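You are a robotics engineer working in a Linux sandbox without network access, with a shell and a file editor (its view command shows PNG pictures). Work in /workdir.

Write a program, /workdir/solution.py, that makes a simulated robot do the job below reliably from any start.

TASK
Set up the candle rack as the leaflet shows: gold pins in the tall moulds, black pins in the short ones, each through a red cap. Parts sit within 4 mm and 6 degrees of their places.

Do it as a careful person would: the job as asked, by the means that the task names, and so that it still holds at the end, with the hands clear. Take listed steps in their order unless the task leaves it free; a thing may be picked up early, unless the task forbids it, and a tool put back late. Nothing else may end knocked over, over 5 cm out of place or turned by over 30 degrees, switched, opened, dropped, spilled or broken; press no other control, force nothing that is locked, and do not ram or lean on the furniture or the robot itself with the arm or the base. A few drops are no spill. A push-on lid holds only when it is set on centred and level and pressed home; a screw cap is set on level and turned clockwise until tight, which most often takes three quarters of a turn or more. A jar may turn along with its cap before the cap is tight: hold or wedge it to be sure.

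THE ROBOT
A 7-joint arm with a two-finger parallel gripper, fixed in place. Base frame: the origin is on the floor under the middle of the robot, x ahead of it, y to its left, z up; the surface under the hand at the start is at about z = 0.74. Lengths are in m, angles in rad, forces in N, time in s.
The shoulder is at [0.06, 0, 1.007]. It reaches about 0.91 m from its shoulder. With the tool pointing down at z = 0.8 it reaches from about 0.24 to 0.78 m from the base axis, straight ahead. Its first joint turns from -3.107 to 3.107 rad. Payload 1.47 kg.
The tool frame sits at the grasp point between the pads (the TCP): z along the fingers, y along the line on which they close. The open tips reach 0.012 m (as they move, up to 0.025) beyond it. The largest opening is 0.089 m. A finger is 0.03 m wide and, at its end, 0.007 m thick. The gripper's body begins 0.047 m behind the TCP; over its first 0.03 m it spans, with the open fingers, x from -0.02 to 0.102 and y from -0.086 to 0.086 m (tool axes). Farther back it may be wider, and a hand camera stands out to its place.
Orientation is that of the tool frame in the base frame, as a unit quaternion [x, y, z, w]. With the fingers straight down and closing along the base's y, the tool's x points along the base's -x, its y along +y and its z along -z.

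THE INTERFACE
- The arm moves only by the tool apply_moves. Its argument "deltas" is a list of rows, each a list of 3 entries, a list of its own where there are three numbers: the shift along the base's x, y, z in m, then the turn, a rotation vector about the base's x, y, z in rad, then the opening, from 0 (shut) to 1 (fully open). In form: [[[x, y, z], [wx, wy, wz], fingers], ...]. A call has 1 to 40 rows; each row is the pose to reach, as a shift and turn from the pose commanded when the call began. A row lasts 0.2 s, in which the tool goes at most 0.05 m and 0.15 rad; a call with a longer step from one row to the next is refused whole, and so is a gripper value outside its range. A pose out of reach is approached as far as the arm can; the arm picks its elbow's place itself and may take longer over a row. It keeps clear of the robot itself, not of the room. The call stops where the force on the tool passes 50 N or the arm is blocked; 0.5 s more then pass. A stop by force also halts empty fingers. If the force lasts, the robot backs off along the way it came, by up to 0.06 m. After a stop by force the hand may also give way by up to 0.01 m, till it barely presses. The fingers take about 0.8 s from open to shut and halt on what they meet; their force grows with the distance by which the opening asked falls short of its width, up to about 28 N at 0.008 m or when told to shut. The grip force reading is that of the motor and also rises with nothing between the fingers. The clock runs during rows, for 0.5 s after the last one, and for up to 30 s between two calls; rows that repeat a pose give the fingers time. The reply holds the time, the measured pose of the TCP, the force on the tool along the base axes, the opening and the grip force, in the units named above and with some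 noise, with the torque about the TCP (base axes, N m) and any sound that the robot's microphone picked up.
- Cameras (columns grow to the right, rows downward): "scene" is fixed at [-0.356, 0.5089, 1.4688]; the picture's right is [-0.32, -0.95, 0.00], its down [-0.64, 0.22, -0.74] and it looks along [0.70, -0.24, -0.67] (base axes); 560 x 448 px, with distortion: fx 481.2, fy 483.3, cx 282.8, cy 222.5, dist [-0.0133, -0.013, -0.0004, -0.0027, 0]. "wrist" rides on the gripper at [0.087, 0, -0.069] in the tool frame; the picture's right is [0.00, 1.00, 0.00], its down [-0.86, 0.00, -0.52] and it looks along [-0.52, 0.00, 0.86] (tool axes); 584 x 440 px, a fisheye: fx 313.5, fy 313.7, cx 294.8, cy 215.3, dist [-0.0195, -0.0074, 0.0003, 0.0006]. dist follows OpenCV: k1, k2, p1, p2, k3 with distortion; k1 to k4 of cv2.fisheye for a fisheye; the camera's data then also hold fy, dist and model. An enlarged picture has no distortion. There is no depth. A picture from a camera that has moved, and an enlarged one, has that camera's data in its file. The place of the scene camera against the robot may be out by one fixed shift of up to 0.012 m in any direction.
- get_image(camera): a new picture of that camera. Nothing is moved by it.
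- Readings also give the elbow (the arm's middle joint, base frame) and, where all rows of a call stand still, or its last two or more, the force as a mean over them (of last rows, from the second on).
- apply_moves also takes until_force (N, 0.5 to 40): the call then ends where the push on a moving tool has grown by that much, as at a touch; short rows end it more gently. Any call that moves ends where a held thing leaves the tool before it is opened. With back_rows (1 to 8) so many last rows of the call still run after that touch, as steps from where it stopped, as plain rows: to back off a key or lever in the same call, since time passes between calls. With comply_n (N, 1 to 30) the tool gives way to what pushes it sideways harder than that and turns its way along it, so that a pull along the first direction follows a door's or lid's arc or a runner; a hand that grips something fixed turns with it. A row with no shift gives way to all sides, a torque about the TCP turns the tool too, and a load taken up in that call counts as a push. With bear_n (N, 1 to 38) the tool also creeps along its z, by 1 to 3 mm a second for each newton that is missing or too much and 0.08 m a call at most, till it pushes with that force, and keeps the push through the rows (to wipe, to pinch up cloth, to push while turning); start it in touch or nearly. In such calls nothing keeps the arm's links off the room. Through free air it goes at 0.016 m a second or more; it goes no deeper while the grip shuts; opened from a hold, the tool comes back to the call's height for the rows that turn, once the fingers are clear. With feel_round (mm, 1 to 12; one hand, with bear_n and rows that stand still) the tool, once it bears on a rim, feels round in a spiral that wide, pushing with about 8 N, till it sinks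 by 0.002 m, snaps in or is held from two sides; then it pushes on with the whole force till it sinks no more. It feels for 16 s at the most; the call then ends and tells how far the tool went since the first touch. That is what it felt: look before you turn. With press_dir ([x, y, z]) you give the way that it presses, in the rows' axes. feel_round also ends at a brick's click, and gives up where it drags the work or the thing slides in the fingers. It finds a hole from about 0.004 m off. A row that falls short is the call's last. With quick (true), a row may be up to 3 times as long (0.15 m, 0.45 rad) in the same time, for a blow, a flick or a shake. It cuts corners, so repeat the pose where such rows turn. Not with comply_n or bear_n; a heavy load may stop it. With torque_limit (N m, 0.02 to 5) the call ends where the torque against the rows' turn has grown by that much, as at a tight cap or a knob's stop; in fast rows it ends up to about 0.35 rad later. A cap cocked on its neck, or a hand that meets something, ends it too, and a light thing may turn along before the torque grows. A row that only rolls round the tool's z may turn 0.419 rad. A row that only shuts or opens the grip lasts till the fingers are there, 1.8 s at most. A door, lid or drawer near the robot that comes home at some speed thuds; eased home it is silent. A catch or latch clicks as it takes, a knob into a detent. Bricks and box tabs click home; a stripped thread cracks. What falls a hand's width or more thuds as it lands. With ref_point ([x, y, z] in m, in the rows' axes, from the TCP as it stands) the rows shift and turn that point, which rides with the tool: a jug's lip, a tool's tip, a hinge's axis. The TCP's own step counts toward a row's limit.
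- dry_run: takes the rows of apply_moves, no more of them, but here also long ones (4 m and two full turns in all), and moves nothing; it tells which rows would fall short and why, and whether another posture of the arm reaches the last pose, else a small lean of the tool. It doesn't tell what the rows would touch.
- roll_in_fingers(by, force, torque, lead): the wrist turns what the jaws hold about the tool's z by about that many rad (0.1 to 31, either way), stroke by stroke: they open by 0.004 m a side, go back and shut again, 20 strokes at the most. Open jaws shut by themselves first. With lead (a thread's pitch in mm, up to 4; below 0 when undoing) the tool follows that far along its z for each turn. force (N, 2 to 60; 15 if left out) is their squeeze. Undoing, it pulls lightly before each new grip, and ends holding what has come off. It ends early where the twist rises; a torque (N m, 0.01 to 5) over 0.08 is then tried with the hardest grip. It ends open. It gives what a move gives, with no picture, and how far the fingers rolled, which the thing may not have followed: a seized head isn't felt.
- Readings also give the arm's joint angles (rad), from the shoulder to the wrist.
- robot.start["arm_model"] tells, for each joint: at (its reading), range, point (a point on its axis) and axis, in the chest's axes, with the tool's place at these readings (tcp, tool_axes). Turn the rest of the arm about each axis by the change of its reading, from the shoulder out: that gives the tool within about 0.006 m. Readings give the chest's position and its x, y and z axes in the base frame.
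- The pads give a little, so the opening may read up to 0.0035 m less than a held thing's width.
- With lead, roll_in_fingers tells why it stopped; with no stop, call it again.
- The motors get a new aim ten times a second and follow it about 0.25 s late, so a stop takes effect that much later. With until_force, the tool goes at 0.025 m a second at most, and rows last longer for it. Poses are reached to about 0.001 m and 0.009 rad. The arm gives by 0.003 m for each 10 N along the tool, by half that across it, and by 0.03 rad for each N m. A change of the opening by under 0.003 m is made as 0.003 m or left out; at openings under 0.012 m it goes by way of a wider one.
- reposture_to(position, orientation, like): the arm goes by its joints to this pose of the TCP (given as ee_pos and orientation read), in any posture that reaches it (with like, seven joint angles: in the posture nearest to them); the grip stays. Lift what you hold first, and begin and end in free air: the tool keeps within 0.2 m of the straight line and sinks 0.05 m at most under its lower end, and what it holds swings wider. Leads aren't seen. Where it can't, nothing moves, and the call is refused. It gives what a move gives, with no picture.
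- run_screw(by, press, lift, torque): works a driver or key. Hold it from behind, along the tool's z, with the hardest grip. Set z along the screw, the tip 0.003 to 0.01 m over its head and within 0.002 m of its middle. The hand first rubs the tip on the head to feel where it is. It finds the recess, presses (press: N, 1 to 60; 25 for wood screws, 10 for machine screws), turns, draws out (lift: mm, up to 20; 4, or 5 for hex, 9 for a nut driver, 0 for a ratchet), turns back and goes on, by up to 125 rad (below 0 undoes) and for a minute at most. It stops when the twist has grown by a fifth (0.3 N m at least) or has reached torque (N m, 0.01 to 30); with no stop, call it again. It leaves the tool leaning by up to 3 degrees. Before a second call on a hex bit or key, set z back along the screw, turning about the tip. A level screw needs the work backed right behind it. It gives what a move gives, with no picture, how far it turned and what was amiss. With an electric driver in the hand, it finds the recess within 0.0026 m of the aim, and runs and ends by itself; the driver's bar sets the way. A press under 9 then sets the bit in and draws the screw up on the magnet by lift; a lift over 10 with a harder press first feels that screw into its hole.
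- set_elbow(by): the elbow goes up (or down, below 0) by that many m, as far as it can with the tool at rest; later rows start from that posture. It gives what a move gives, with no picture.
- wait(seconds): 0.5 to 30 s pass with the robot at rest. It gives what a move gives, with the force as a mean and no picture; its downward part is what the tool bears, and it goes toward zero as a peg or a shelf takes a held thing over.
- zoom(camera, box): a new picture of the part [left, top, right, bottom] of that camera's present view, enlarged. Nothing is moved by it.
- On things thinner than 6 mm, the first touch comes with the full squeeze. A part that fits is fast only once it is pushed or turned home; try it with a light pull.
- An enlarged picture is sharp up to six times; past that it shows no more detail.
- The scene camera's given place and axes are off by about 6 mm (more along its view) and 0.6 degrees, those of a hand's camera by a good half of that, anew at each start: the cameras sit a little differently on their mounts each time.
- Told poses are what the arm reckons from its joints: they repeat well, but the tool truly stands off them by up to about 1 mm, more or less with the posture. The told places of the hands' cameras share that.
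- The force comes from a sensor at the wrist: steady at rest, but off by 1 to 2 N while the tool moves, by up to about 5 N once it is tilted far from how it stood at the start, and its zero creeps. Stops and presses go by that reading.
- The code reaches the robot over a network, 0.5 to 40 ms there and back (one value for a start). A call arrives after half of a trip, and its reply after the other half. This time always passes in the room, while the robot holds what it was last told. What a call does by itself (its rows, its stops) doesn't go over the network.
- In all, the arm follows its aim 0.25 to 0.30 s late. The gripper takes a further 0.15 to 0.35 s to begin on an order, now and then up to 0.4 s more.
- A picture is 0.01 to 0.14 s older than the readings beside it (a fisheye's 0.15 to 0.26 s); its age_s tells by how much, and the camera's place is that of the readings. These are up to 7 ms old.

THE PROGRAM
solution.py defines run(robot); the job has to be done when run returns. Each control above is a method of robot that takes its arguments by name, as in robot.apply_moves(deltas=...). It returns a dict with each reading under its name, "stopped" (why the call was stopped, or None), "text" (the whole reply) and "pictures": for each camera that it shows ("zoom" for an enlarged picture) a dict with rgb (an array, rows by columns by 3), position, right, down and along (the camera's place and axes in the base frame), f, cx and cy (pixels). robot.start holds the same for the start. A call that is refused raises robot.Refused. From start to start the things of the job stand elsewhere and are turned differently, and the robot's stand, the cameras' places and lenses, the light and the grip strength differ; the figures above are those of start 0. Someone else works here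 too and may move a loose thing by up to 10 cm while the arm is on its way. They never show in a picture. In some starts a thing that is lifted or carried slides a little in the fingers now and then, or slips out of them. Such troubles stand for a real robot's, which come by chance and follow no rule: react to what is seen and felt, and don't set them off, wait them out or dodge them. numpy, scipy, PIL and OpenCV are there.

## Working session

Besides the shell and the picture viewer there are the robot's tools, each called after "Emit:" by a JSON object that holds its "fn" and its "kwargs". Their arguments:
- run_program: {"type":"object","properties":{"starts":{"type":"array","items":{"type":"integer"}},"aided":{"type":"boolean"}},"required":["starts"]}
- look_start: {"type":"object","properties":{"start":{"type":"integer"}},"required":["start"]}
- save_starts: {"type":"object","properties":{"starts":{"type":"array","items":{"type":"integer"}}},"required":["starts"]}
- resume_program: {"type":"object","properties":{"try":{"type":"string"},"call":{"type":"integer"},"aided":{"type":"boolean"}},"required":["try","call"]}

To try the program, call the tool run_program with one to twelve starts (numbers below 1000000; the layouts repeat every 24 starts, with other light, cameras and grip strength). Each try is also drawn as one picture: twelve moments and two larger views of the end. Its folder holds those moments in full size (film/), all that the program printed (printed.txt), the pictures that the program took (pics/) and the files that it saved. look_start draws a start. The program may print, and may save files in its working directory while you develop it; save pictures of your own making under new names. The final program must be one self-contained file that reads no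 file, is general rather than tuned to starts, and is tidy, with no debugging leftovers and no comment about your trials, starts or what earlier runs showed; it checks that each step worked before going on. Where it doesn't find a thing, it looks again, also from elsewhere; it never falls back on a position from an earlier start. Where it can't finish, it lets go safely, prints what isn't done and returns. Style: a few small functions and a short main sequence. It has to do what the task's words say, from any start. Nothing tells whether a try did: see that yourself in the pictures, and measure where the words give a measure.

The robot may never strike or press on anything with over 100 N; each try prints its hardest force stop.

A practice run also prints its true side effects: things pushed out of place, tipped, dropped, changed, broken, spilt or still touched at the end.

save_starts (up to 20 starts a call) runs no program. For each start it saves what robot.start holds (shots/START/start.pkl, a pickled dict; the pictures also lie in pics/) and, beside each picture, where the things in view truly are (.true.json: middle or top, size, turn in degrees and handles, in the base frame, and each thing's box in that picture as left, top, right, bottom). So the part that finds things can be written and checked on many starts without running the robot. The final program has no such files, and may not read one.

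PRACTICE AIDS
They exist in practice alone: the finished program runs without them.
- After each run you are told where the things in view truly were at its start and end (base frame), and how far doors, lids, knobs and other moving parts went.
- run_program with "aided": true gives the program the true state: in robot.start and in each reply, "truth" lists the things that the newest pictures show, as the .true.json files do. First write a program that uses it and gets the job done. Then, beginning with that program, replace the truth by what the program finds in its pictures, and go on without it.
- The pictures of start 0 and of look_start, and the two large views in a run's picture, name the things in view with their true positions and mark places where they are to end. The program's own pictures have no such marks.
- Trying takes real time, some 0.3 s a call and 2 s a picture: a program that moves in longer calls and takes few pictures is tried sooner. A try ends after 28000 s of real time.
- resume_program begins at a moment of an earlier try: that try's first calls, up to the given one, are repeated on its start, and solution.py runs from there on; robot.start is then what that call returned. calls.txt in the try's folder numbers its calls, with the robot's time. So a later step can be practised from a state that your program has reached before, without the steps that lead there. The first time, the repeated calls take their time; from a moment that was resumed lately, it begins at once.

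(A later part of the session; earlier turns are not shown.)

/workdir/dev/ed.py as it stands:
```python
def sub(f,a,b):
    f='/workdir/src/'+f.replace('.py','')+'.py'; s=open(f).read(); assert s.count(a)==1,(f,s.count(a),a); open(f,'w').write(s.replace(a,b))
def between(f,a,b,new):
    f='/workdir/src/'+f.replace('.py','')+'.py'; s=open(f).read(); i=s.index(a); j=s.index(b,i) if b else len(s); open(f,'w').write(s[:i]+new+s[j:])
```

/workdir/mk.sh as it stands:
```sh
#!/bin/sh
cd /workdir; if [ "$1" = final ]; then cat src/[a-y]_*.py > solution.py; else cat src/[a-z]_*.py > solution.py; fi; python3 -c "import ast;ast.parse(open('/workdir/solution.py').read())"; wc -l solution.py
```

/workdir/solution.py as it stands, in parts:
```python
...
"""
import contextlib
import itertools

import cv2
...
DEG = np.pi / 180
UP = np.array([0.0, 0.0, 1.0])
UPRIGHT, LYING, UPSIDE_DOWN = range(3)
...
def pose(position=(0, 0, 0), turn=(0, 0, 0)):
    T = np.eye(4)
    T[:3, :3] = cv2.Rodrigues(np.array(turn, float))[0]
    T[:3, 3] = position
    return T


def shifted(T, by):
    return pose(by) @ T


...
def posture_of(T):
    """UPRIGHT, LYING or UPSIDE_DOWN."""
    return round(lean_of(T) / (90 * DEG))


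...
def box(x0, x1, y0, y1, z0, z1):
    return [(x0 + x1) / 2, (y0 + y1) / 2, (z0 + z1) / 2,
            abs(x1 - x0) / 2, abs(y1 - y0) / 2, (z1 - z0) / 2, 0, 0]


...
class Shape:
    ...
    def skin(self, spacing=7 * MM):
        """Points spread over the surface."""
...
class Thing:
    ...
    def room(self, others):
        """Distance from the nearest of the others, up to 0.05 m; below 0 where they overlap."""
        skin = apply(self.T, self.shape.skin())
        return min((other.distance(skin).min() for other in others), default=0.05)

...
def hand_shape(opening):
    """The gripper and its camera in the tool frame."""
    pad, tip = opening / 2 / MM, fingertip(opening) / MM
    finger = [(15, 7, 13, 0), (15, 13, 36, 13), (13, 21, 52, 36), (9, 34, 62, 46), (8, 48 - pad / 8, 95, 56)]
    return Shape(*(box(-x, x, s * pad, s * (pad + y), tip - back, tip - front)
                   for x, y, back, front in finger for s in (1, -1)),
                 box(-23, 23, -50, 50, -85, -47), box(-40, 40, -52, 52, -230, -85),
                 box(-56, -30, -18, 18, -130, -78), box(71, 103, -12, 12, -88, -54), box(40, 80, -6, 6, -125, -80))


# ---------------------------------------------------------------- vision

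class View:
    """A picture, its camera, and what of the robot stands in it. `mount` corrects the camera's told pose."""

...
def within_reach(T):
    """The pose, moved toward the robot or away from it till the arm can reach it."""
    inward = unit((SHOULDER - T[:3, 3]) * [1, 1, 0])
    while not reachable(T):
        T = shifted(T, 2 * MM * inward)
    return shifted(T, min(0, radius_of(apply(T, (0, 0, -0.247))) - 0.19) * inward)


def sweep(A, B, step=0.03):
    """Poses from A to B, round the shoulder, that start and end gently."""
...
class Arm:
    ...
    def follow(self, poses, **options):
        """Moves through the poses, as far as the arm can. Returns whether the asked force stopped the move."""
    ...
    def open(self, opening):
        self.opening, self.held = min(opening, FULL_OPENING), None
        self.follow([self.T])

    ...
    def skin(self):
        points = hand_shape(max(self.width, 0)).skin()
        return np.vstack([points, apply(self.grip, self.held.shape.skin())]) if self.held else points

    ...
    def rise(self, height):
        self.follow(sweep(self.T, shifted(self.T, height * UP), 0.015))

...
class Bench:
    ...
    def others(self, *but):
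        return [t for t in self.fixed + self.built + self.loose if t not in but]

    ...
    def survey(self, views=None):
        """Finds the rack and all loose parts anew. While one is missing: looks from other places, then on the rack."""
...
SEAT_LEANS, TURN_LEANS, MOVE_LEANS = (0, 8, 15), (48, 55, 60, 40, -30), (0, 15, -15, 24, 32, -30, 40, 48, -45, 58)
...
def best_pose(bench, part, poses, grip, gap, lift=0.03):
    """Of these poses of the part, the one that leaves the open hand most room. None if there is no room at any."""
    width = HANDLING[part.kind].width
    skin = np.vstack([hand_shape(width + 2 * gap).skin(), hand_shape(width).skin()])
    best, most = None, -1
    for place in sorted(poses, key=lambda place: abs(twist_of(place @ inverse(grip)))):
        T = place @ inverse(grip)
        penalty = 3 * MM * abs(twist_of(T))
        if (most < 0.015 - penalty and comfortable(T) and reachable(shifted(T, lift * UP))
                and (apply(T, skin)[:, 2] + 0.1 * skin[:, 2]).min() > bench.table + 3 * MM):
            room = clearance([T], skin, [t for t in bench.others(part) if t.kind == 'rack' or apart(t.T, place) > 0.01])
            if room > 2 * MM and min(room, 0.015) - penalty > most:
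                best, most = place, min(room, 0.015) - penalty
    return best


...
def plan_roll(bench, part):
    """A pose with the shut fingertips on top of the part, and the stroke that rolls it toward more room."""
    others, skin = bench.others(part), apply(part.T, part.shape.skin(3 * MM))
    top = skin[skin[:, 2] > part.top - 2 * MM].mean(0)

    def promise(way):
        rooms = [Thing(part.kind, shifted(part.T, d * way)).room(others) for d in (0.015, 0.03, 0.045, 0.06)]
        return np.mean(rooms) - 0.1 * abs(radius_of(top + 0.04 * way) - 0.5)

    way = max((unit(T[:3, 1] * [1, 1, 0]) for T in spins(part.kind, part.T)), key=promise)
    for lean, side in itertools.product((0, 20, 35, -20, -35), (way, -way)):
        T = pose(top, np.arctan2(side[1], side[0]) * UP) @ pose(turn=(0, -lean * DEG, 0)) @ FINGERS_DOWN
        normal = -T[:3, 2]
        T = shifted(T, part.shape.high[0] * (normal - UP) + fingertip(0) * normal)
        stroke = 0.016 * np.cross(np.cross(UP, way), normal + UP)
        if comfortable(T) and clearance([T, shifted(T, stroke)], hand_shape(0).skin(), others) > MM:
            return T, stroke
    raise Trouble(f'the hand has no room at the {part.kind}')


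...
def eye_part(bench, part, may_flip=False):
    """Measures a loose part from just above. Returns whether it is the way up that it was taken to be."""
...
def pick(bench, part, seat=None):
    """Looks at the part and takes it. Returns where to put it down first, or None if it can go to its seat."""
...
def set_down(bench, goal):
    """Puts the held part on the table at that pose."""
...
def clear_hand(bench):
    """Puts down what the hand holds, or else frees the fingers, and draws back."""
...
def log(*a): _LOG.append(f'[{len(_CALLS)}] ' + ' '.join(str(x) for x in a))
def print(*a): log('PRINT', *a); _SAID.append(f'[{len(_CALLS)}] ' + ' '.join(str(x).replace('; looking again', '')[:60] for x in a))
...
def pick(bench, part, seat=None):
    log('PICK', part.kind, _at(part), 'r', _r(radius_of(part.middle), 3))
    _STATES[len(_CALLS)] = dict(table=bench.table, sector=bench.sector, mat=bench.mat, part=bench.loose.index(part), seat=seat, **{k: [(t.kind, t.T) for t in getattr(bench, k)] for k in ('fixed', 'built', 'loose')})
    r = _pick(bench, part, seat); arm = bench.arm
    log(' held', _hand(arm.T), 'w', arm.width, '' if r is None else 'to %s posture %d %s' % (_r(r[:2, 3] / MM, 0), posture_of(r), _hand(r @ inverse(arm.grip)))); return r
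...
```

```bash
cd /workdir/dev; python3 - <<'E'
from ed import *
sub('a_geometry',"import contextlib\n","import contextlib\nimport functools\n")
sub('a_geometry',"""box(40, 80, -6, 6, -125, -80))
""","""box(40, 80, -6, 6, -125, -80))


@functools.lru_cache
def hand_skin(opening):
    return hand_shape(opening).skin()
""")
sub('c_arm',"hand_shape(max(self.width, 0)).skin()","hand_skin(max(self.width, 0))")
sub('e_job',"[hand_shape(width + 2 * gap).skin(), hand_shape(width).skin()]","[hand_skin(width + 2 * gap), hand_skin(width)]")
sub('e_job',"hand_shape(0).skin()","hand_skin(0)")
E
cat > foot.py <<'E'
# practice only: knock pins over, then move them by the foot and stand them up
_grips, FORCE = grips, []
def grips(kind, posture, leans):
    if FORCE and posture == LYING and _sys._getframe(1).f_code.co_name == 'plan':
        return [g for g in _grips(kind, posture, FORCE[0]) if abs(g[1, 2]) > .9] if leans == MOVE_LEANS else []
    return _grips(kind, posture, leans)
def assemble(bench):
    arm = bench.arm; rng = np.random.default_rng(int(arm.robot.start['pictures']['scene']['f'] * 100))
    pins = sorted([t for t in bench.loose if 'pin' in t.kind], key=lambda t: -t.room(bench.others(t)))
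    for kind in ('gold pin', 'black pin'):
        pin = next(t for t in pins if t.kind == kind); pick(bench, pin)
        arm.follow(sweep(arm.T, within_reach(shifted(arm.T, 0.03 * UP)), 0.02))
        arm.follow(sweep(arm.T, within_reach(arm.T @ pose(turn=(0, rng.choice([-1, 1]) * 35 * DEG, 0)))))
        log('DROP', kind); arm.open(0.04); arm.rise(0.08)
    bench.survey()
    for pin in [t for t in bench.loose if posture_of(t.T) == LYING]:
        try:
            for k in range(2):
                FORCE[:] = [tuple(rng.permutation((24, 32, 40, 48, 58)).tolist()) + (15, 0, -15)]
                set_down(bench, pick(bench, pin)); log('FOOT done'); FORCE.clear()
                eye_part(bench, pin)
            for k in range(3):
                if posture_of(pin.T): set_down(bench, pick(bench, pin))
            log('ERECT', posture_of(pin.T))
        except Trouble as t:
            print(t); FORCE.clear(); clear_hand(bench)
E
cd ..; ./mk.sh; cat dev/foot.py >> solution.py
```

```text
1405 solution.py
Traceback (most recent call last):
  File "<stdin>", line 3, in <module>
  File "/workdir/dev/ed.py", line 2, in sub
    f='/workdir/src/'+f.replace('.py','')+'.py'; s=open(f).read(); assert s.count(a)==1,(f,s.count(a),a); open(f,'w').write(s.replace(a,b))
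                                                                          ^^^^^^^^^^^^^
AssertionError: ('/workdir/src/a_geometry.py', 0, 'box(40, 80, -6, 6, -125, -80))\n')
```

Emit:
{"fn": "run_program", "kwargs": {"starts": [2,7,12,19], "aided": true}}

```text
start 2: the program ran to its end; ended at 704 s after 217 calls; force stops 0; side effects: wax pin on the floor; picture: runs/037_start2/film.png
truly, at the start (base frame, m): candle rack middle [0.502, 0.353, 0.775], turned -46.0 degrees; hole plate middle [0.358, 0.231, 0.758], turned -52.0 degrees; tall candle mould middle [0.322, 0.664, 0.795], turned 7.0 degrees; long wick pin middle [0.623, 0.149, 0.805], turned 66.0 degrees; centring cap middle [0.206, 0.452, 0.746], turned -54.0 degrees; tall candle mould middle [0.345, 0.467, 0.795], turned -55.0 degrees; long wick pin middle [0.799, 0.159, 0.805], turned -21.0 degrees; centring cap middle [0.089, 0.669, 0.746], turned 58.0 degrees; tall candle mould middle [0.251, 0.389, 0.795], turned 150.0 degrees; long wick pin middle [0.824, 0.252, 0.805], turned -36.0 degrees; centring cap middle [0.137, 0.519, 0.746], turned 61.0 degrees; short candle mould middle [0.204, 0.577, 0.776], turned 124.0 degrees; short wick pin middle [0.594, 0.42, 0.786], turned -72.0 degrees; centring cap middle [0.803, 0.036, 0.746], turned 116.0 degrees; short candle mould middle [0.202, 0.694, 0.776], turned -163.0 degrees; short wick pin middle [0.727, 0.252, 0.786], turned 89.0 degrees
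truly, at the end (base frame, m): candle rack middle [0.502, 0.353, 0.775], turned -46.0 degrees; hole plate middle [0.358, 0.231, 0.758], turned -52.0 degrees; tall candle mould middle [0.322, 0.664, 0.795], turned 7.0 degrees; long wick pin middle [0.623, 0.149, 0.805], turned 66.0 degrees; centring cap middle [0.206, 0.452, 0.746], turned -54.0 degrees; tall candle mould middle [0.345, 0.467, 0.795], turned -55.0 degrees; long wick pin middle [0.661, 0.017, 0.805], turned -144.0 degrees; centring cap middle [0.089, 0.669, 0.746], turned 58.0 degrees; tall candle mould middle [0.251, 0.389, 0.795], turned 150.0 degrees; long wick pin middle [0.824, 0.252, 0.805], turned -36.0 degrees; centring cap middle [0.137, 0.519, 0.746], turned 61.0 degrees; short candle mould middle [0.204, 0.577, 0.776], turned 124.0 degrees; short wick pin middle [0.594, 0.42, 0.786], turned -72.0 degrees; centring cap middle [0.803, 0.036, 0.746], turned 116.0 degrees; short candle mould middle [0.202, 0.694, 0.776], turned -163.0 degrees; short wick pin middle [0.727, 0.252, 0.786], turned 89.0 degrees
0 said; last [] calls 217 real 511

start 7: the program ran to its end; ended at 195 s after 76 calls; force stops 0; side effects: none; picture: runs/037_start7/film.png
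truly, at the start (base frame, m): candle rack middle [0.581, 0.012, 0.775], turned 88.0 degrees; hole plate middle [0.381, -0.04, 0.758], turned -90.0 degrees; tall candle mould middle [0.497, 0.187, 0.795], turned -74.0 degrees; long wick pin middle [0.588, -0.447, 0.805], turned -19.0 degrees; centring cap middle [0.402, 0.237, 0.746], turned -122.0 degrees; tall candle mould middle [0.401, 0.146, 0.795], turned -167.0 degrees; long wick pin middle [0.411, -0.227, 0.805], turned -37.0 degrees; centring cap middle [0.541, 0.266, 0.746], turned 101.0 degrees; tall candle mould middle [0.613, 0.199, 0.795], turned -13.0 degrees; long wick pin middle [0.701, -0.155, 0.805], turned -28.0 degrees; centring cap middle [0.414, 0.34, 0.746], turned 175.0 degrees; short candle mould middle [0.608, 0.347, 0.776], turned 33.0 degrees; short wick pin middle [0.405, -0.526, 0.786], turned -133.0 degrees; centring cap middle [0.304, -0.236, 0.746], turned 129.0 degrees; short candle mould middle [0.515, 0.376, 0.776], turned 33.0 degrees; short wick pin middle [0.4, -0.308, 0.786], turned 55.0 degrees
truly, at the end (base frame, m): candle rack middle [0.581, 0.012, 0.775], turned 88.0 degrees; hole plate middle [0.381, -0.04, 0.758], turned -90.0 degrees; tall candle mould middle [0.497, 0.187, 0.795], turned -74.0 degrees; long wick pin middle [0.474, -0.34, 0.805], turned -18.0 degrees; centring cap middle [0.402, 0.237, 0.746], turned -122.0 degrees; tall candle mould middle [0.401, 0.146, 0.795], turned -167.0 degrees; long wick pin middle [0.411, -0.227, 0.805], turned -37.0 degrees; centring cap middle [0.541, 0.266, 0.746], turned 101.0 degrees; tall candle mould middle [0.613, 0.199, 0.795], turned -13.0 degrees; long wick pin middle [0.701, -0.155, 0.805], turned -28.0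 degrees; centring cap middle [0.414, 0.34, 0.746], turned 175.0 degrees; short candle mould middle [0.608, 0.347, 0.776], turned 33.0 degrees; short wick pin middle [0.328, -0.44, 0.786], turned -180.0 degrees; centring cap middle [0.304, -0.236, 0.746], turned 129.0 degrees; short candle mould middle [0.515, 0.376, 0.776], turned 33.0 degrees; short wick pin middle [0.4, -0.308, 0.786], turned 55.0 degrees
0 said; last [] calls 76 real 158

start 12: the program ran to its end; ended at 870 s after 209 calls; force stops 0; side effects: wax pin on the floor; wax pin on the floor; picture: runs/037_start12/film.png
truly, at the start (base frame, m): candle rack middle [0.516, 0.332, 0.775], turned -45.0 degrees; hole plate middle [0.399, 0.203, 0.758], turned -49.0 degrees; tall candle mould middle [0.217, 0.31, 0.795], turned 152.0 degrees; long wick pin middle [0.936, 0.06, 0.805], turned 121.0 degrees; centring cap middle [0.447, 0.568, 0.746], turned -167.0 degrees; tall candle mould middle [0.359, 0.5, 0.795], turned 116.0 degrees; long wick pin middle [0.669, -0.104, 0.805], turned 97.0 degrees; centring cap middle [0.303, 0.391, 0.746], turned 45.0 degrees; tall candle mould middle [0.121, 0.4, 0.795], turned 127.0 degrees; long wick pin middle [0.822, 0.017, 0.805], turned -175.0 degrees; centring cap middle [0.133, 0.562, 0.746], turned -32.0 degrees; short candle mould middle [0.301, 0.545, 0.776], turned 70.0 degrees; short wick pin middle [0.703, 0.238, 0.786], turned -38.0 degrees; centring cap middle [0.607, 0.121, 0.746], turned 163.0 degrees; short candle mould middle [0.261, 0.456, 0.776], turned 55.0 degrees; short wick pin middle [0.603, -0.047, 0.786], turned 147.0 degrees
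truly, at the end (base frame, m): candle rack middle [0.516, 0.332, 0.775], turned -45.0 degrees; hole plate middle [0.399, 0.203, 0.758], turned -49.0 degrees; tall candle mould middle [0.217, 0.31, 0.795], turned 152.0 degrees; long wick pin middle [0.936, 0.06, 0.805], turned 121.0 degrees; centring cap middle [0.447, 0.568, 0.746], turned -167.0 degrees; tall candle mould middle [0.359, 0.5, 0.795], turned 116.0 degrees; long wick pin middle [0.247, -0.223, 0.01], turned 123.0 degrees; centring cap middle [0.303, 0.391, 0.746], turned 45.0 degrees; tall candle mould middle [0.121, 0.4, 0.795], turned 127.0 degrees; long wick pin middle [0.822, 0.017, 0.805], turned -175.0 degrees; centring cap middle [0.133, 0.562, 0.746], turned -32.0 degrees; short candle mould middle [0.301, 0.545, 0.776], turned 70.0 degrees; short wick pin middle [0.703, 0.238, 0.786], turned -38.0 degrees; centring cap middle [0.607, 0.121, 0.746], turned 163.0 degrees; short candle mould middle [0.261, 0.456, 0.776], turned 55.0 degrees; short wick pin middle [0.291, 0.08, 0.01], turned -118.0 degrees
0 said; last [] calls 209 real 725

start 19: the program ran to its end; ended at 362 s after 135 calls; force stops 0; side effects: none; picture: runs/037_start19/film.png
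truly, at the start (base frame, m): candle rack middle [0.542, -0.191, 0.775], turned -106.0 degrees; hole plate middle [0.334, -0.117, 0.758], turned -98.0 degrees; tall candle mould middle [0.445, 0.123, 0.795], turned -82.0 degrees; long wick pin middle [0.546, -0.503, 0.805], turned 23.0 degrees; centring cap middle [0.628, 0.016, 0.746], turned 123.0 degrees; tall candle mould middle [0.459, 0.231, 0.795], turned -49.0 degrees; long wick pin middle [0.699, -0.551, 0.805], turned 122.0 degrees; centring cap middle [0.581, 0.158, 0.746], turned -110.0 degrees; tall candle mould middle [0.34, 0.105, 0.795], turned 89.0 degrees; long wick pin middle [0.468, -0.524, 0.805], turned -67.0 degrees; centring cap middle [0.346, 0.301, 0.746], turned -136.0 degrees; short candle mould middle [0.541, 0.064, 0.776], turned -58.0 degrees; short wick pin middle [0.358, -0.295, 0.786], turned -166.0 degrees; centring cap middle [0.467, -0.387, 0.746], turned 154.0 degrees; short candle mould middle [0.269, 0.217, 0.776], turned -85.0 degrees; short wick pin middle [0.347, -0.524, 0.786], turned 84.0 degrees
truly, at the end (base frame, m): candle rack middle [0.542, -0.191, 0.775], turned -106.0 degrees; hole plate middle [0.334, -0.117, 0.758], turned -98.0 degrees; tall candle mould middle [0.445, 0.123, 0.795], turned -82.0 degrees; long wick pin middle [0.546, -0.503, 0.805], turned 23.0 degrees; tall candle mould middle [0.459, 0.231, 0.795], turned -49.0 degrees; long wick pin middle [0.558, -0.422, 0.805], turned 123.0 degrees; centring cap middle [0.581, 0.158, 0.746], turned -110.0 degrees; tall candle mould middle [0.34, 0.105, 0.795], turned 89.0 degrees; long wick pin middle [0.468, -0.524, 0.805], turned -67.0 degrees; centring cap middle [0.346, 0.301, 0.746], turned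 -136.0 degrees; short candle mould middle [0.541, 0.064, 0.776], turned -58.0 degrees; short wick pin middle [0.358, -0.295, 0.786], turned -166.0 degrees; centring cap middle [0.467, -0.387, 0.746], turned 154.0 degrees; short candle mould middle [0.269, 0.217, 0.776], turned -85.0 degrees; short wick pin middle [0.373, -0.464, 0.786], turned -68.0 degrees; centring cap middle [0.512, -0.597, 0.746], turned -174.0 degrees
0 said; last [] calls 135 real 237
```

```bash
cd /workdir; ls; ls old; diff -r src old/src_036; cat lg.sh; ls tries 2>/dev/null | tail
```

```text
dev
lay.py
lg.sh
m.png
m2.png
m3.png
mk.sh
mont.py
old
pics
probelib.py
runs
shots
solution.py
src
start0
sum.sh
final_028.py
final_033a.py
final_035.py
final_036.py
src_013
src_015
src_018
src_026
src_027
src_032
src_033
src_033a
src_034
src_036
diff -r src/a_geometry.py old/src_036/a_geometry.py
7d6
< import functools
diff -r src/e_job.py old/src_036/e_job.py
41,43d40
<     for heading in (np.pi / 2, -np.pi / 2) if 'pin' in kind else ():  # a pin that lies crosswise goes by its foot
<         T = resting(kind, np.zeros(3), heading, LYING)
<         yield T, apply(T, (-5.5 * MM, 0, 2.5 * MM))
#!/bin/sh
# lg.sh run first last
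awk -v a=${2:-0} -v b=${3:-99999} -F'[][]' '/^\[/{n=$2} n>=a&&n<=b' /workdir/runs/$1/log.txt | grep -v ' spot ' | sed 's/, /,/g; s/  */ /g' | cut -c1-${4:-130}
```

```bash
cd /workdir; cat dev/foot.py; for s in 19 2 12 7; do echo == $s; ./lg.sh 037_start$s 0 999 140 | grep -E 'DROP|FOOT|ERECT|held|PRINT' | head -50; done
```

```text
# practice only: knock pins over, then move them by the foot and stand them up
_grips, FORCE = grips, []
def grips(kind, posture, leans):
    if FORCE and posture == LYING and _sys._getframe(1).f_code.co_name == 'plan':
        return [g for g in _grips(kind, posture, FORCE[0]) if abs(g[1, 2]) > .9] if leans == MOVE_LEANS else []
    return _grips(kind, posture, leans)
def assemble(bench):
    arm = bench.arm; rng = np.random.default_rng(int(arm.robot.start['pictures']['scene']['f'] * 100))
    pins = sorted([t for t in bench.loose if 'pin' in t.kind], key=lambda t: -t.room(bench.others(t)))
    for kind in ('gold pin', 'black pin'):
        pin = next(t for t in pins if t.kind == kind); pick(bench, pin)
        arm.follow(sweep(arm.T, within_reach(shifted(arm.T, 0.03 * UP)), 0.02))
        arm.follow(sweep(arm.T, within_reach(arm.T @ pose(turn=(0, rng.choice([-1, 1]) * 35 * DEG, 0)))))
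        log('DROP', kind); arm.open(0.04); arm.rise(0.08)
    bench.survey()
    for pin in [t for t in bench.loose if posture_of(t.T) == LYING]:
        try:
            for k in range(2):
                FORCE[:] = [tuple(rng.permutation((24, 32, 40, 48, 58)).tolist()) + (15, 0, -15)]
                set_down(bench, pick(bench, pin)); log('FOOT done'); FORCE.clear()
                eye_part(bench, pin)
            for k in range(3):
                if posture_of(pin.T): set_down(bench, pick(bench, pin))
            log('ERECT', posture_of(pin.T))
        except Trouble as t:
            print(t); FORCE.clear(); clear_hand(bench)
== 19
[41] held twist -4 lean 40 w 0.004 to [653.0,289.0] posture 0 twist 4 lean 40
[43] DROP gold pin
[54] held twist 0 lean 0 w 0.004 to [373.0,-464.0] posture 0 twist -4 lean 0
[56] DROP black pin
[99] held twist 81 lean -6 w 0.004 to [353.0,-505.0] posture 1 twist 29 lean 12
[104] FOOT done
[116] held twist 22 lean 0 w 0.004 to [353.0,-505.0] posture 1 twist 30 lean 20
[120] FOOT done
[129] held twist -62 lean 48 w 0.004 to [373.0,-464.0] posture 0 twist -121 lean -51
[134] ERECT 0
== 2
[39] held twist 3 lean 15 w 0.004 to [714.0,92.0] posture 0 twist 7 lean 15
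[41] DROP gold pin
[50] held twist 0 lean 0 w 0.004 to [660.0,21.0] posture 0 twist -1 lean 0
[52] DROP black pin
[180] held twist 94 lean 31 w 0.004 to [721.0,-62.0] posture 1 twist 30 lean 11
[186] FOOT done
[196] held twist 23 lean -1 w 0.004 to [721.0,-62.0] posture 1 twist 30 lean 37
[200] FOOT done
[211] held twist -66 lean 46 w 0.004 to [660.0,21.0] posture 0 twist -75 lean -51
[216] ERECT 0
== 12
[39] held twist -5 lean 0 w 0.004 to [716.0,-69.0] posture 0 twist 6 lean 0
[41] DROP gold pin
[50] held twist 4 lean 0 w 0.004 to [710.0,115.0] posture 0 twist 5 lean 0
[52] DROP black pin
== 7
[41] held twist -4 lean 15 w 0.004 to [566.0,-424.0] posture 0 twist -5 lean 15
[43] DROP gold pin
[52] held twist -2 lean 0 w 0.004 to [502.0,-490.0] posture 0 twist 3 lean 0
[54] DROP black pin
```

```bash
cd /workdir; wc -l src/*; cat src/e_job.py
```

```text
  208 src/a_geometry.py
  304 src/b_vision.py
  216 src/c_arm.py
  189 src/d_bench.py
  396 src/e_job.py
   92 src/z_debug.py
 1405 total


# ---------------------------------------------------------------- choosing a hold

class Handling:
    """How a kind is handled; the sizes are given in mm."""

    def __init__(self, width, gap, bite, entry, lookout, slack):
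        self.width = width * MM      # between the fingers
        self.gap = gap * MM          # left beside it when they are open
        self.bite = bite * MM        # how far the fingertips reach below its top
        self.entry = entry * MM      # how far above its seat it may first meet something
        self.lookout = lookout * MM  # how far above its seat it is held to be eyed
        self.slack = slack * MM      # how far short it may seem to stop when it is home


HANDLING = {
    'plate': Handling(37, 10, 20, 17, 89, 3.5),
    'tall mould': Handling(44, 7, 32, 39, 54, 7),
    'short mould': Handling(44, 7, 28, 39, 54, 7),
    'gold pin': Handling(4, 13, 19, 106, 118, 12),
    'black pin': Handling(4, 13, 19, 68, 80, 12),
    'cap': Handling(52, 7, 10.5, 32, 77, 4),
}
# Where along its length a lying part may be held.
ALONG = {'mould': (0.6, 0.8, 0.4, 0.2), 'pin': (0.42, 0.55, 0.25, 0.75), 'cap': (0.5, 1.2)}
# Leans of the hand (degrees) at which a part is taken: to be seated, to be turned up, and only to be moved.
SEAT_LEANS, TURN_LEANS, MOVE_LEANS = (0, 8, 15), (48, 55, 60, 40, -30), (0, 15, -15, 24, 32, -30, 40, 48, -45, 58)


def finger_points(kind, posture):
    """Poses of a resting part, each with a point that the lowest corner of the fingers may go to."""
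    height, bite = SHAPES[kind].high[2], HANDLING[kind].bite
    if posture != LYING:
        for depth in (bite, 7.5 * MM) if kind == 'plate' else (bite,):
            yield resting(kind, np.zeros(3), 0, posture), (height - depth) * UP
        return
    for level, share, heading in itertools.product((0.25, 0.65), ALONG[kind.split()[-1]], (np.pi, 0)):
        T = resting(kind, np.zeros(3), heading, LYING)
        yield T, np.maximum(apply(T, share * height * UP) * [1, 1, level], [-1, -1, 2.5 * MM])
    for heading in (np.pi / 2, -np.pi / 2) if 'pin' in kind else ():  # a pin that lies crosswise goes by its foot
        T = resting(kind, np.zeros(3), heading, LYING)
        yield T, apply(T, (-5.5 * MM, 0, 2.5 * MM))


def grips(kind, posture, leans):
    """Ways to hold a part that rests like that, each as the part's pose in the tool frame."""
    width = HANDLING[kind].width
    for lean, (T, corner) in itertools.product(np.array(leans) * DEG, finger_points(kind, posture)):
        sine = np.sin(lean)
        edge = corner + 0.015 * abs(sine) * (1 - abs(sine)) * UP
        grip = inverse(pose(edge, (0, -lean, 0)) @ FINGERS_DOWN @ pose((0.015 * sine, 0, -fingertip(width)))) @ T
        if kind == 'plate' or hand_shape(width + 6 * MM).distance(apply(grip, SHAPES[kind].points)).min() > 2 * MM:
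            yield grip


def spins(kind, T):
    """The poses, turned about its own axis, that are all the same to a part."""
    angles = (0, 180) if kind == 'plate' else (0, 20, 160, 180, 200, 340) if is_aslant(T) else range(0, 360, 15)
    return [T @ pose(turn=angle * DEG * UP) for angle in angles]


def best_pose(bench, part, poses, grip, gap, lift=0.03):
    """Of these poses of the part, the one that leaves the open hand most room. None if there is no room at any."""
    width = HANDLING[part.kind].width
    skin = np.vstack([hand_shape(width + 2 * gap).skin(), hand_shape(width).skin()])
    best, most = None, -1
    for place in sorted(poses, key=lambda place: abs(twist_of(place @ inverse(grip)))):
        T = place @ inverse(grip)
        penalty = 3 * MM * abs(twist_of(T))
        if (most < 0.015 - penalty and comfortable(T) and reachable(shifted(T, lift * UP))
                and (apply(T, skin)[:, 2] + 0.1 * skin[:, 2]).min() > bench.table + 3 * MM):
            room = clearance([T], skin, [t for t in bench.others(part) if t.kind == 'rack' or apart(t.T, place) > 0.01])
            if room > 2 * MM and min(room, 0.015) - penalty > most:
                best, most = place, min(room, 0.015) - penalty
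    return best


def free_pose(bench, part, grip, posture):
    """A pose in which the part can be put down with that grip, and taken up again better. None if there is none."""
    kind, gap = part.kind, HANDLING[part.kind].gap
    if kind == 'plate':
        return best_pose(bench, part, spins(kind, bench.fixed[0].T), grip, gap)
    for place in bench.free_spots(part):
        headings = bearing(place) + np.arange(120, 241, 30) * DEG if posture == LYING else [0]
        poses = [resting(kind, place, heading, posture) for heading in headings]
        T = best_pose(bench, part, [T for rest in poses for T in spins(kind, rest)], grip, gap)
        if T is not None and Thing(kind, T).room(bench.others(part)) > 0.015:
            again = next(grips(kind, posture, TURN_LEANS if posture else SEAT_LEANS))
            if best_pose(bench, part, spins(kind, T), again, gap) is not None:
                return T
    return None


def plan(bench, part, seat=None):
    """Chooses how to take the part: to its seat if it can go there, else turned toward upright, else to a better place.

    Returns the grip, the room beside the open fingers, the part's pose for that grip, and its goal (None for the seat).
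    Returns None if the hand has no room at the part.
    """
    kind, posture = part.kind, posture_of(part.T)
    room, lookout = HANDLING[kind].gap, HANDLING[kind].lookout
    aims = [(posture - 1, TURN_LEANS)] if posture else [(None, SEAT_LEANS)] if seat is not None else []
    for aim, leans in aims + [(posture, MOVE_LEANS)]:
        ways = grips(kind, posture, leans[:1] if kind == 'plate' else leans)
        for gap, grip in itertools.product((room, room / 2.5), ways):
            T = best_pose(bench, part, spins(kind, part.T), grip, gap, 0.05)
            if T is None:
                continue
            if aim is None:
                if best_pose(bench, part, spins(kind, seat), grip, room, lookout) is not None:
                    return grip, gap, T, None
            elif (goal := free_pose(bench, part, grip, aim)) is not None:
                return grip, gap, T, goal
    return None


def plan_roll(bench, part):
    """A pose with the shut fingertips on top of the part, and the stroke that rolls it toward more room."""
    others, skin = bench.others(part), apply(part.T, part.shape.skin(3 * MM))
    top = skin[skin[:, 2] > part.top - 2 * MM].mean(0)

    def promise(way):
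        rooms = [Thing(part.kind, shifted(part.T, d * way)).room(others) for d in (0.015, 0.03, 0.045, 0.06)]
        return np.mean(rooms) - 0.1 * abs(radius_of(top + 0.04 * way) - 0.5)

    way = max((unit(T[:3, 1] * [1, 1, 0]) for T in spins(part.kind, part.T)), key=promise)
    for lean, side in itertools.product((0, 20, 35, -20, -35), (way, -way)):
        T = pose(top, np.arctan2(side[1], side[0]) * UP) @ pose(turn=(0, -lean * DEG, 0)) @ FINGERS_DOWN
        normal = -T[:3, 2]
        T = shifted(T, part.shape.high[0] * (normal - UP) + fingertip(0) * normal)
        stroke = 0.016 * np.cross(np.cross(UP, way), normal + UP)
        if comfortable(T) and clearance([T, shifted(T, stroke)], hand_shape(0).skin(), others) > MM:
            return T, stroke
    raise Trouble(f'the hand has no room at the {part.kind}')


# ---------------------------------------------------------------- picking and placing

# Shifts from the measured seat at which a part is tried in turn.
SEARCH = np.array([(0, 0), (1, 0), (-1, 0), (0, 1), (0, 0), (0, -1), (2, 0), (-2, 0)]) * MM


def sunk(part, T):
    """How far the fingers reach below the part's top with the tool at T."""
    tip = fingertip(HANDLING[part.kind].width)
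    return part.top - apply(T, [(0.015, 0, tip), (-0.015, 0, tip)])[:, 2].min()


def eye_part(bench, part, may_flip=False):
    """Measures a loose part from just above. Returns whether it is the way up that it was taken to be."""
    views, others, posture = [bench.arm.look(part)], bench.others(part), posture_of(part.T)
    spread, turns = (3, 3, 0.5, 0, 0, 0), [0]
    if part.kind == 'plate':
        spread = (3, 3, 0.5, 0.3, 0.3, 1)
    elif is_aslant(part.T):
        spread, turns = (0.5, 3, 3, 3, 1, 0), range(-12, 13, 4)
    poses = [pose(part.middle, turn * DEG * UP) @ pose(-part.middle) @ part.T for turn in turns]
    guesses = [Thing(part.kind, part.T), *seek(part.kind, views, poses, np.eye(3)[:2], 0.012, others)[:3]]
    if may_flip and not is_aslant(part.T) and part.family in ('mould', 'cap'):
        guesses += [guess.turned_over() for guess in guesses]
    share, found = likeliest(guesses, views, spread, others)
    if share < 0.42:
        raise Trouble(f'the {part.kind} is not where it was')
    part.T = found.T
    return posture_of(part.T) == posture


def hover(bench, part, seat, height):
    """Brings the open hand over the part, with the TCP at least that high. Returns the grip and the goal planned."""
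    hold = plan(bench, part, seat)
    if hold is None:
        raise Trouble(f'the hand has no room at the {part.kind}')
    grip, gap, part.T, goal = hold
    T = part.T @ inverse(grip)
    bench.arm.opening = HANDLING[part.kind].width + 2 * gap
    bench.travel(shifted(T, max(sunk(part, T) + 0.02, bench.table + height - T[2, 3]) * UP))
    return grip, goal


def pick(bench, part, seat=None):
    """Looks at the part and takes it. Returns where to put it down first, or None if it can go to its seat."""
    arm, width = bench.arm, HANDLING[part.kind].width
    hover(bench, part, seat, 0.185)
    bench.notice(arm.look())
    for may_flip in (True, True, False):
        grip, goal = hover(bench, part, seat, 0)
        if eye_part(bench, part, may_flip):
            break
    T = part.T @ inverse(grip)
    arm.bring(shifted(T, (sunk(part, T) + 4 * MM) * UP), tolerance=0.8 * MM)
    if arm.lower(arm.T[2, 3] - T[2, 3], 4):
        if arm.T[2, 3] - T[2, 3] > 4 * MM:
            raise Trouble(f'a finger met something at the {part.kind}')
        arm.rise(2.5 * MM)
    arm.shut(width - 12 * MM)  # empty fingers that shut all the way would reach down to the table
    if not max(width - 4.5 * MM, MM) < arm.width < width + 3 * MM:
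        raise Trouble(f'the fingers did not get the {part.kind}')
    arm.held, arm.grip, arm.opening = part, inverse(arm.T) @ part.T, 0.0
    arm.grip[1, 3] = 0
    bench.loose.remove(part)
    return goal


def measure_grip(arm, view):
    """Finds how the part really lies in the fingers: it may have slid or swung."""
    part, axes = arm.held, arm.T[:3, [0, 2]].T
    spread = np.array([2, 1, 2, 0.5, 1.5, part.kind == 'plate'])
    share, found = likeliest(seek(part.kind, [view], [part.T], axes, 0.015), [view], spread)
    unslid = fit(part, [view], spread * [1, 1, 0, 1, 1, 1]).mean()
    if max(share, unslid) < 0.45:
        pads, views = arm.T @ pose((0, 0, 0.01)), [view, arm.look()]
        swung = [pads @ pose(turn=(0, a * DEG, 0)) @ inverse(pads) @ part.T for a in range(-24, 25, 3)]
        share, found = likeliest(seek(part.kind, views, swung, axes, 0.02), views, spread)
    if max(share, unslid) < 0.38:
        raise Trouble(f'the {part.kind} is not seen in the fingers')
    if share > unslid + 0.05 or np.linalg.norm(found.middle - part.middle) > 3 * MM and share > unslid - 0.05:
        part.T = found.T
    arm.grip = inverse(arm.T) @ part.T


def let_go(arm, T):
    """Leaves the held part at that pose and draws the hand clear of it."""
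    part = arm.held
    arm.open(arm.width + 1.6 * HANDLING[part.kind].gap)
    part.T = T
    arm.rise(sunk(part, arm.T) + 0.035)


def set_down(bench, goal):
    """Puts the held part on the table at that pose."""
    arm, part = bench.arm, bench.arm.held
    bench.travel(shifted(goal, 0.02 * UP) @ inverse(arm.grip))
    arm.lower(0.033, 3)
    let_go(arm, goal)
    bench.loose.append(part)


def make_room(bench, part):
    """Moves away a loose part that hems this one in, or else rolls this one a little way with the fingertips."""
    arm = bench.arm
    for neighbour in sorted(bench.loose, key=lambda t: part.room([t])):
        if neighbour is not part and part.room([neighbour]) < 0.03 and plan(bench, neighbour):
            return set_down(bench, pick(bench, neighbour))
    arm.shut()
    bench.travel(shifted(plan_roll(bench, part)[0], 0.04 * UP))
    eye_part(bench, part)
    T, stroke = plan_roll(bench, part)
    bench.travel(shifted(T, 0.01 * UP))
    if arm.lower(0.017, 2):
        pressed = shifted(arm.T, -3 * MM * UP)
        arm.follow([pressed, *sweep(pressed, shifted(pressed, stroke), 4 * MM)])
        part.T = shifted(part.T, stroke * [0.4, 0.4, 0])
    arm.rise(0.045)
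    eye_part(bench, part)


def eye_seat(bench, base):
    """From above the seat, measures the held part and the thing that is to take it."""
    arm, part = bench.arm, bench.arm.held
    views = [arm.look()]
    if part.kind != 'plate':
        views.append(arm.look(part) if base.kind == 'plate' else arm.look(part, base))
    measure_grip(arm, views[-1])
    seen, whole = Thing(base.kind, base.T), base.kind in ('rack', 'plate')
    if fit(seen, views, (2, 2, 0.5, 0, 0, 0.7 * whole), bench.others(base) + [part]).mean() < 0.35:
        raise Trouble(f'the {base.kind} is not where it was')
    if whole:
        bench.shift_rack(seen.T @ inverse(base.T))
    base.T = seen.T


def insert(bench, base, seat_on):
    """Lowers the held part into its seat, which lies at `seat_on` in the frame of `base`, and lets go."""
    arm, part = bench.arm, bench.arm.held
    sizes, is_plate = HANDLING[part.kind], part.kind == 'plate'
    seat = best_pose(bench, part, spins(part.kind, base.T @ seat_on), arm.grip, sizes.gap, sizes.entry)
    if seat is None:
        raise Trouble(f'the hand has no room to seat the {part.kind}')
    seat_on, lookout = inverse(base.T) @ seat, pose((0.045 * is_plate, 0, sizes.lookout))
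    bench.travel(seat @ lookout @ inverse(arm.grip))
    for attempt, aside in enumerate(SEARCH):
        if attempt % 4 == 0:
            if attempt:
                arm.bring(within_reach(base.T @ seat_on @ lookout @ inverse(arm.grip)), tolerance=3 * MM)
            eye_seat(bench, base)
        seat = base.T @ seat_on @ pose((*aside, 0))
        over = shifted(seat, (sizes.entry + 2.5 * MM) * UP)
        arm.bring(over @ inverse(arm.grip), arm.grip[:3, 3])
        arm.lower(part.T[2, 3] - seat[2, 3] + 4 * MM, 5 if is_plate else 3)
        if part.T[2, 3] - seat[2, 3] < sizes.slack:
            return let_go(arm, base.T @ seat_on)
        arm.rise(max(0, over[2, 3] - part.T[2, 3]))
    raise Trouble(f'the {part.kind} does not go in')


def is_seated(bench, part, views, least):
    """Whether the views show the part where it is meant to be."""
    seen = Thing(part.kind, part.T)
    share = fit(seen, views, (1.5, 1.5, 1.5, 0, 0, 0.5 * (part.kind == 'plate')), bench.others()).mean()
    return share > least and np.linalg.norm(seen.middle - part.middle) < 3.5 * MM


def clear_hand(bench):
    """Puts down what the hand holds, or else frees the fingers, and draws back."""
    arm, part = bench.arm, bench.arm.held
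    for posture in range(3) if part else ():
        if (goal := free_pose(bench, part, arm.grip, posture)) is not None:
            return set_down(bench, goal)
    if part:
        arm.lower(arm.T[2, 3] - bench.table, 3)
    arm.open(arm.width + 0.012)
    arm.rise(0.05)


def advance(bench, kind, base, seat_on):
    """Does the next thing that brings a part of that kind nearer to its seat. Returns the part once it sits there."""
    parts, seat = [t for t in bench.loose if t.kind == kind], base.T @ seat_on
    if not parts:
        raise Trouble(f'no {kind} is to be seen')
    parts.sort(key=lambda t: (t.bottom < bench.table + 0.018, posture_of(t.T) + radius_of(t.middle)))
    part = next((t for t in parts if plan(bench, t, seat)), None)
    if part is None:
        return make_room(bench, parts[0])
    goal = pick(bench, part, seat)
    if goal is not None:
        return set_down(bench, goal)
    insert(bench, base, seat_on)
    if not is_seated(bench, part, [bench.arm.look(part)], 0.35):
        raise Trouble(f'the {kind} is not in its seat')
    return part


def recover(bench, kind, base, seat_on):
    """Frees the hand and looks at everything anew. Returns the part if it has gone into its seat after all."""
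    clear_hand(bench)
    part = Thing(kind, base.T @ seat_on)
    if apart(bench.arm.T, part.T) < 0.07 and is_seated(bench, part, bench.circle(part), 0.5):
        return part
    return bench.survey()


def install(bench, kind, base, seat_on):
    """Puts one part of that kind into its seat, which lies at `seat_on` in the frame of `base`."""
    step, mishaps = advance, 0
    for _ in range(40):
        try:
            part = step(bench, kind, base, seat_on)
            if part:
                bench.built.append(part)
                return part
            if all(t.kind != kind for t in bench.loose):
                break
            step = advance
        except Trouble as trouble:
            print(trouble)
            step, mishaps = recover, mishaps + 1
            if mishaps > 8:
                break
    raise Trouble(f'a {kind} could not be put in')


def assemble(bench):
    """The leaflet's steps: the plate, tall moulds behind and short ones in front, their pins, their caps."""
    rack = bench.built[0]
    plate = install(bench, 'plate', rack, pose(54 * MM * UP))
    holes = inverse(plate.T) @ facing(plate.T, yaw_of(rack.T))
    moulds = [install(bench, 'tall mould' if y > 0 else 'short mould', plate, holes @ pose(np.array([x, y, -30]) * MM))
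              for x, y in HOLES]
    for mould in moulds:
        install(bench, 'gold pin' if mould.kind == 'tall mould' else 'black pin', mould, pose(4 * MM * UP))
    for mould in moulds:
        install(bench, 'cap', mould, pose((mould.shape.high[2] - 9 * MM) * UP))


def give_up(bench, trouble):
    """Tells what is not done, and lets go safely."""
    left = {kind: count - sum(t.kind == kind for t in bench.built) for kind, count in COUNTS.items()}
    print(f'Stopped: {trouble}.')
    print('Not in place:', ', '.join(f'{n} x {kind}' for kind, n in left.items() if n) or 'nothing')
    for _ in range(3):
        with contextlib.suppress(Trouble):
            return clear_hand(bench)


def run(robot):
    bench = Bench(Arm(robot))
    try:
        bench.arm.unfold()
        views = bench.calibrate()
        bench.find_rack(views)
        bench.survey(views)
        assemble(bench)
        bench.arm.rise(0.1)
    except Trouble as trouble:
        give_up(bench, trouble)
```

```bash
cd /workdir; sed -i '/^import functools$/d' src/a_geometry.py; ./mk.sh final; diff solution.py old/final_036.py; awk 'length>120' solution.py | wc -l; python3 -m pyflakes solution.py 2>&1 | head; python3 -c "import solution"; wc -l solution.py; cp solution.py old/final_038.py; cp -r src old/src_038
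```

```text
1312 solution.py
957,959d956
<     for heading in (np.pi / 2, -np.pi / 2) if 'pin' in kind else ():  # a pin that lies crosswise goes by its foot
<         T = resting(kind, np.zeros(3), heading, LYING)
<         yield T, apply(T, (-5.5 * MM, 0, 2.5 * MM))
0
python3.13: No module named pyflakes
1312 solution.py
```

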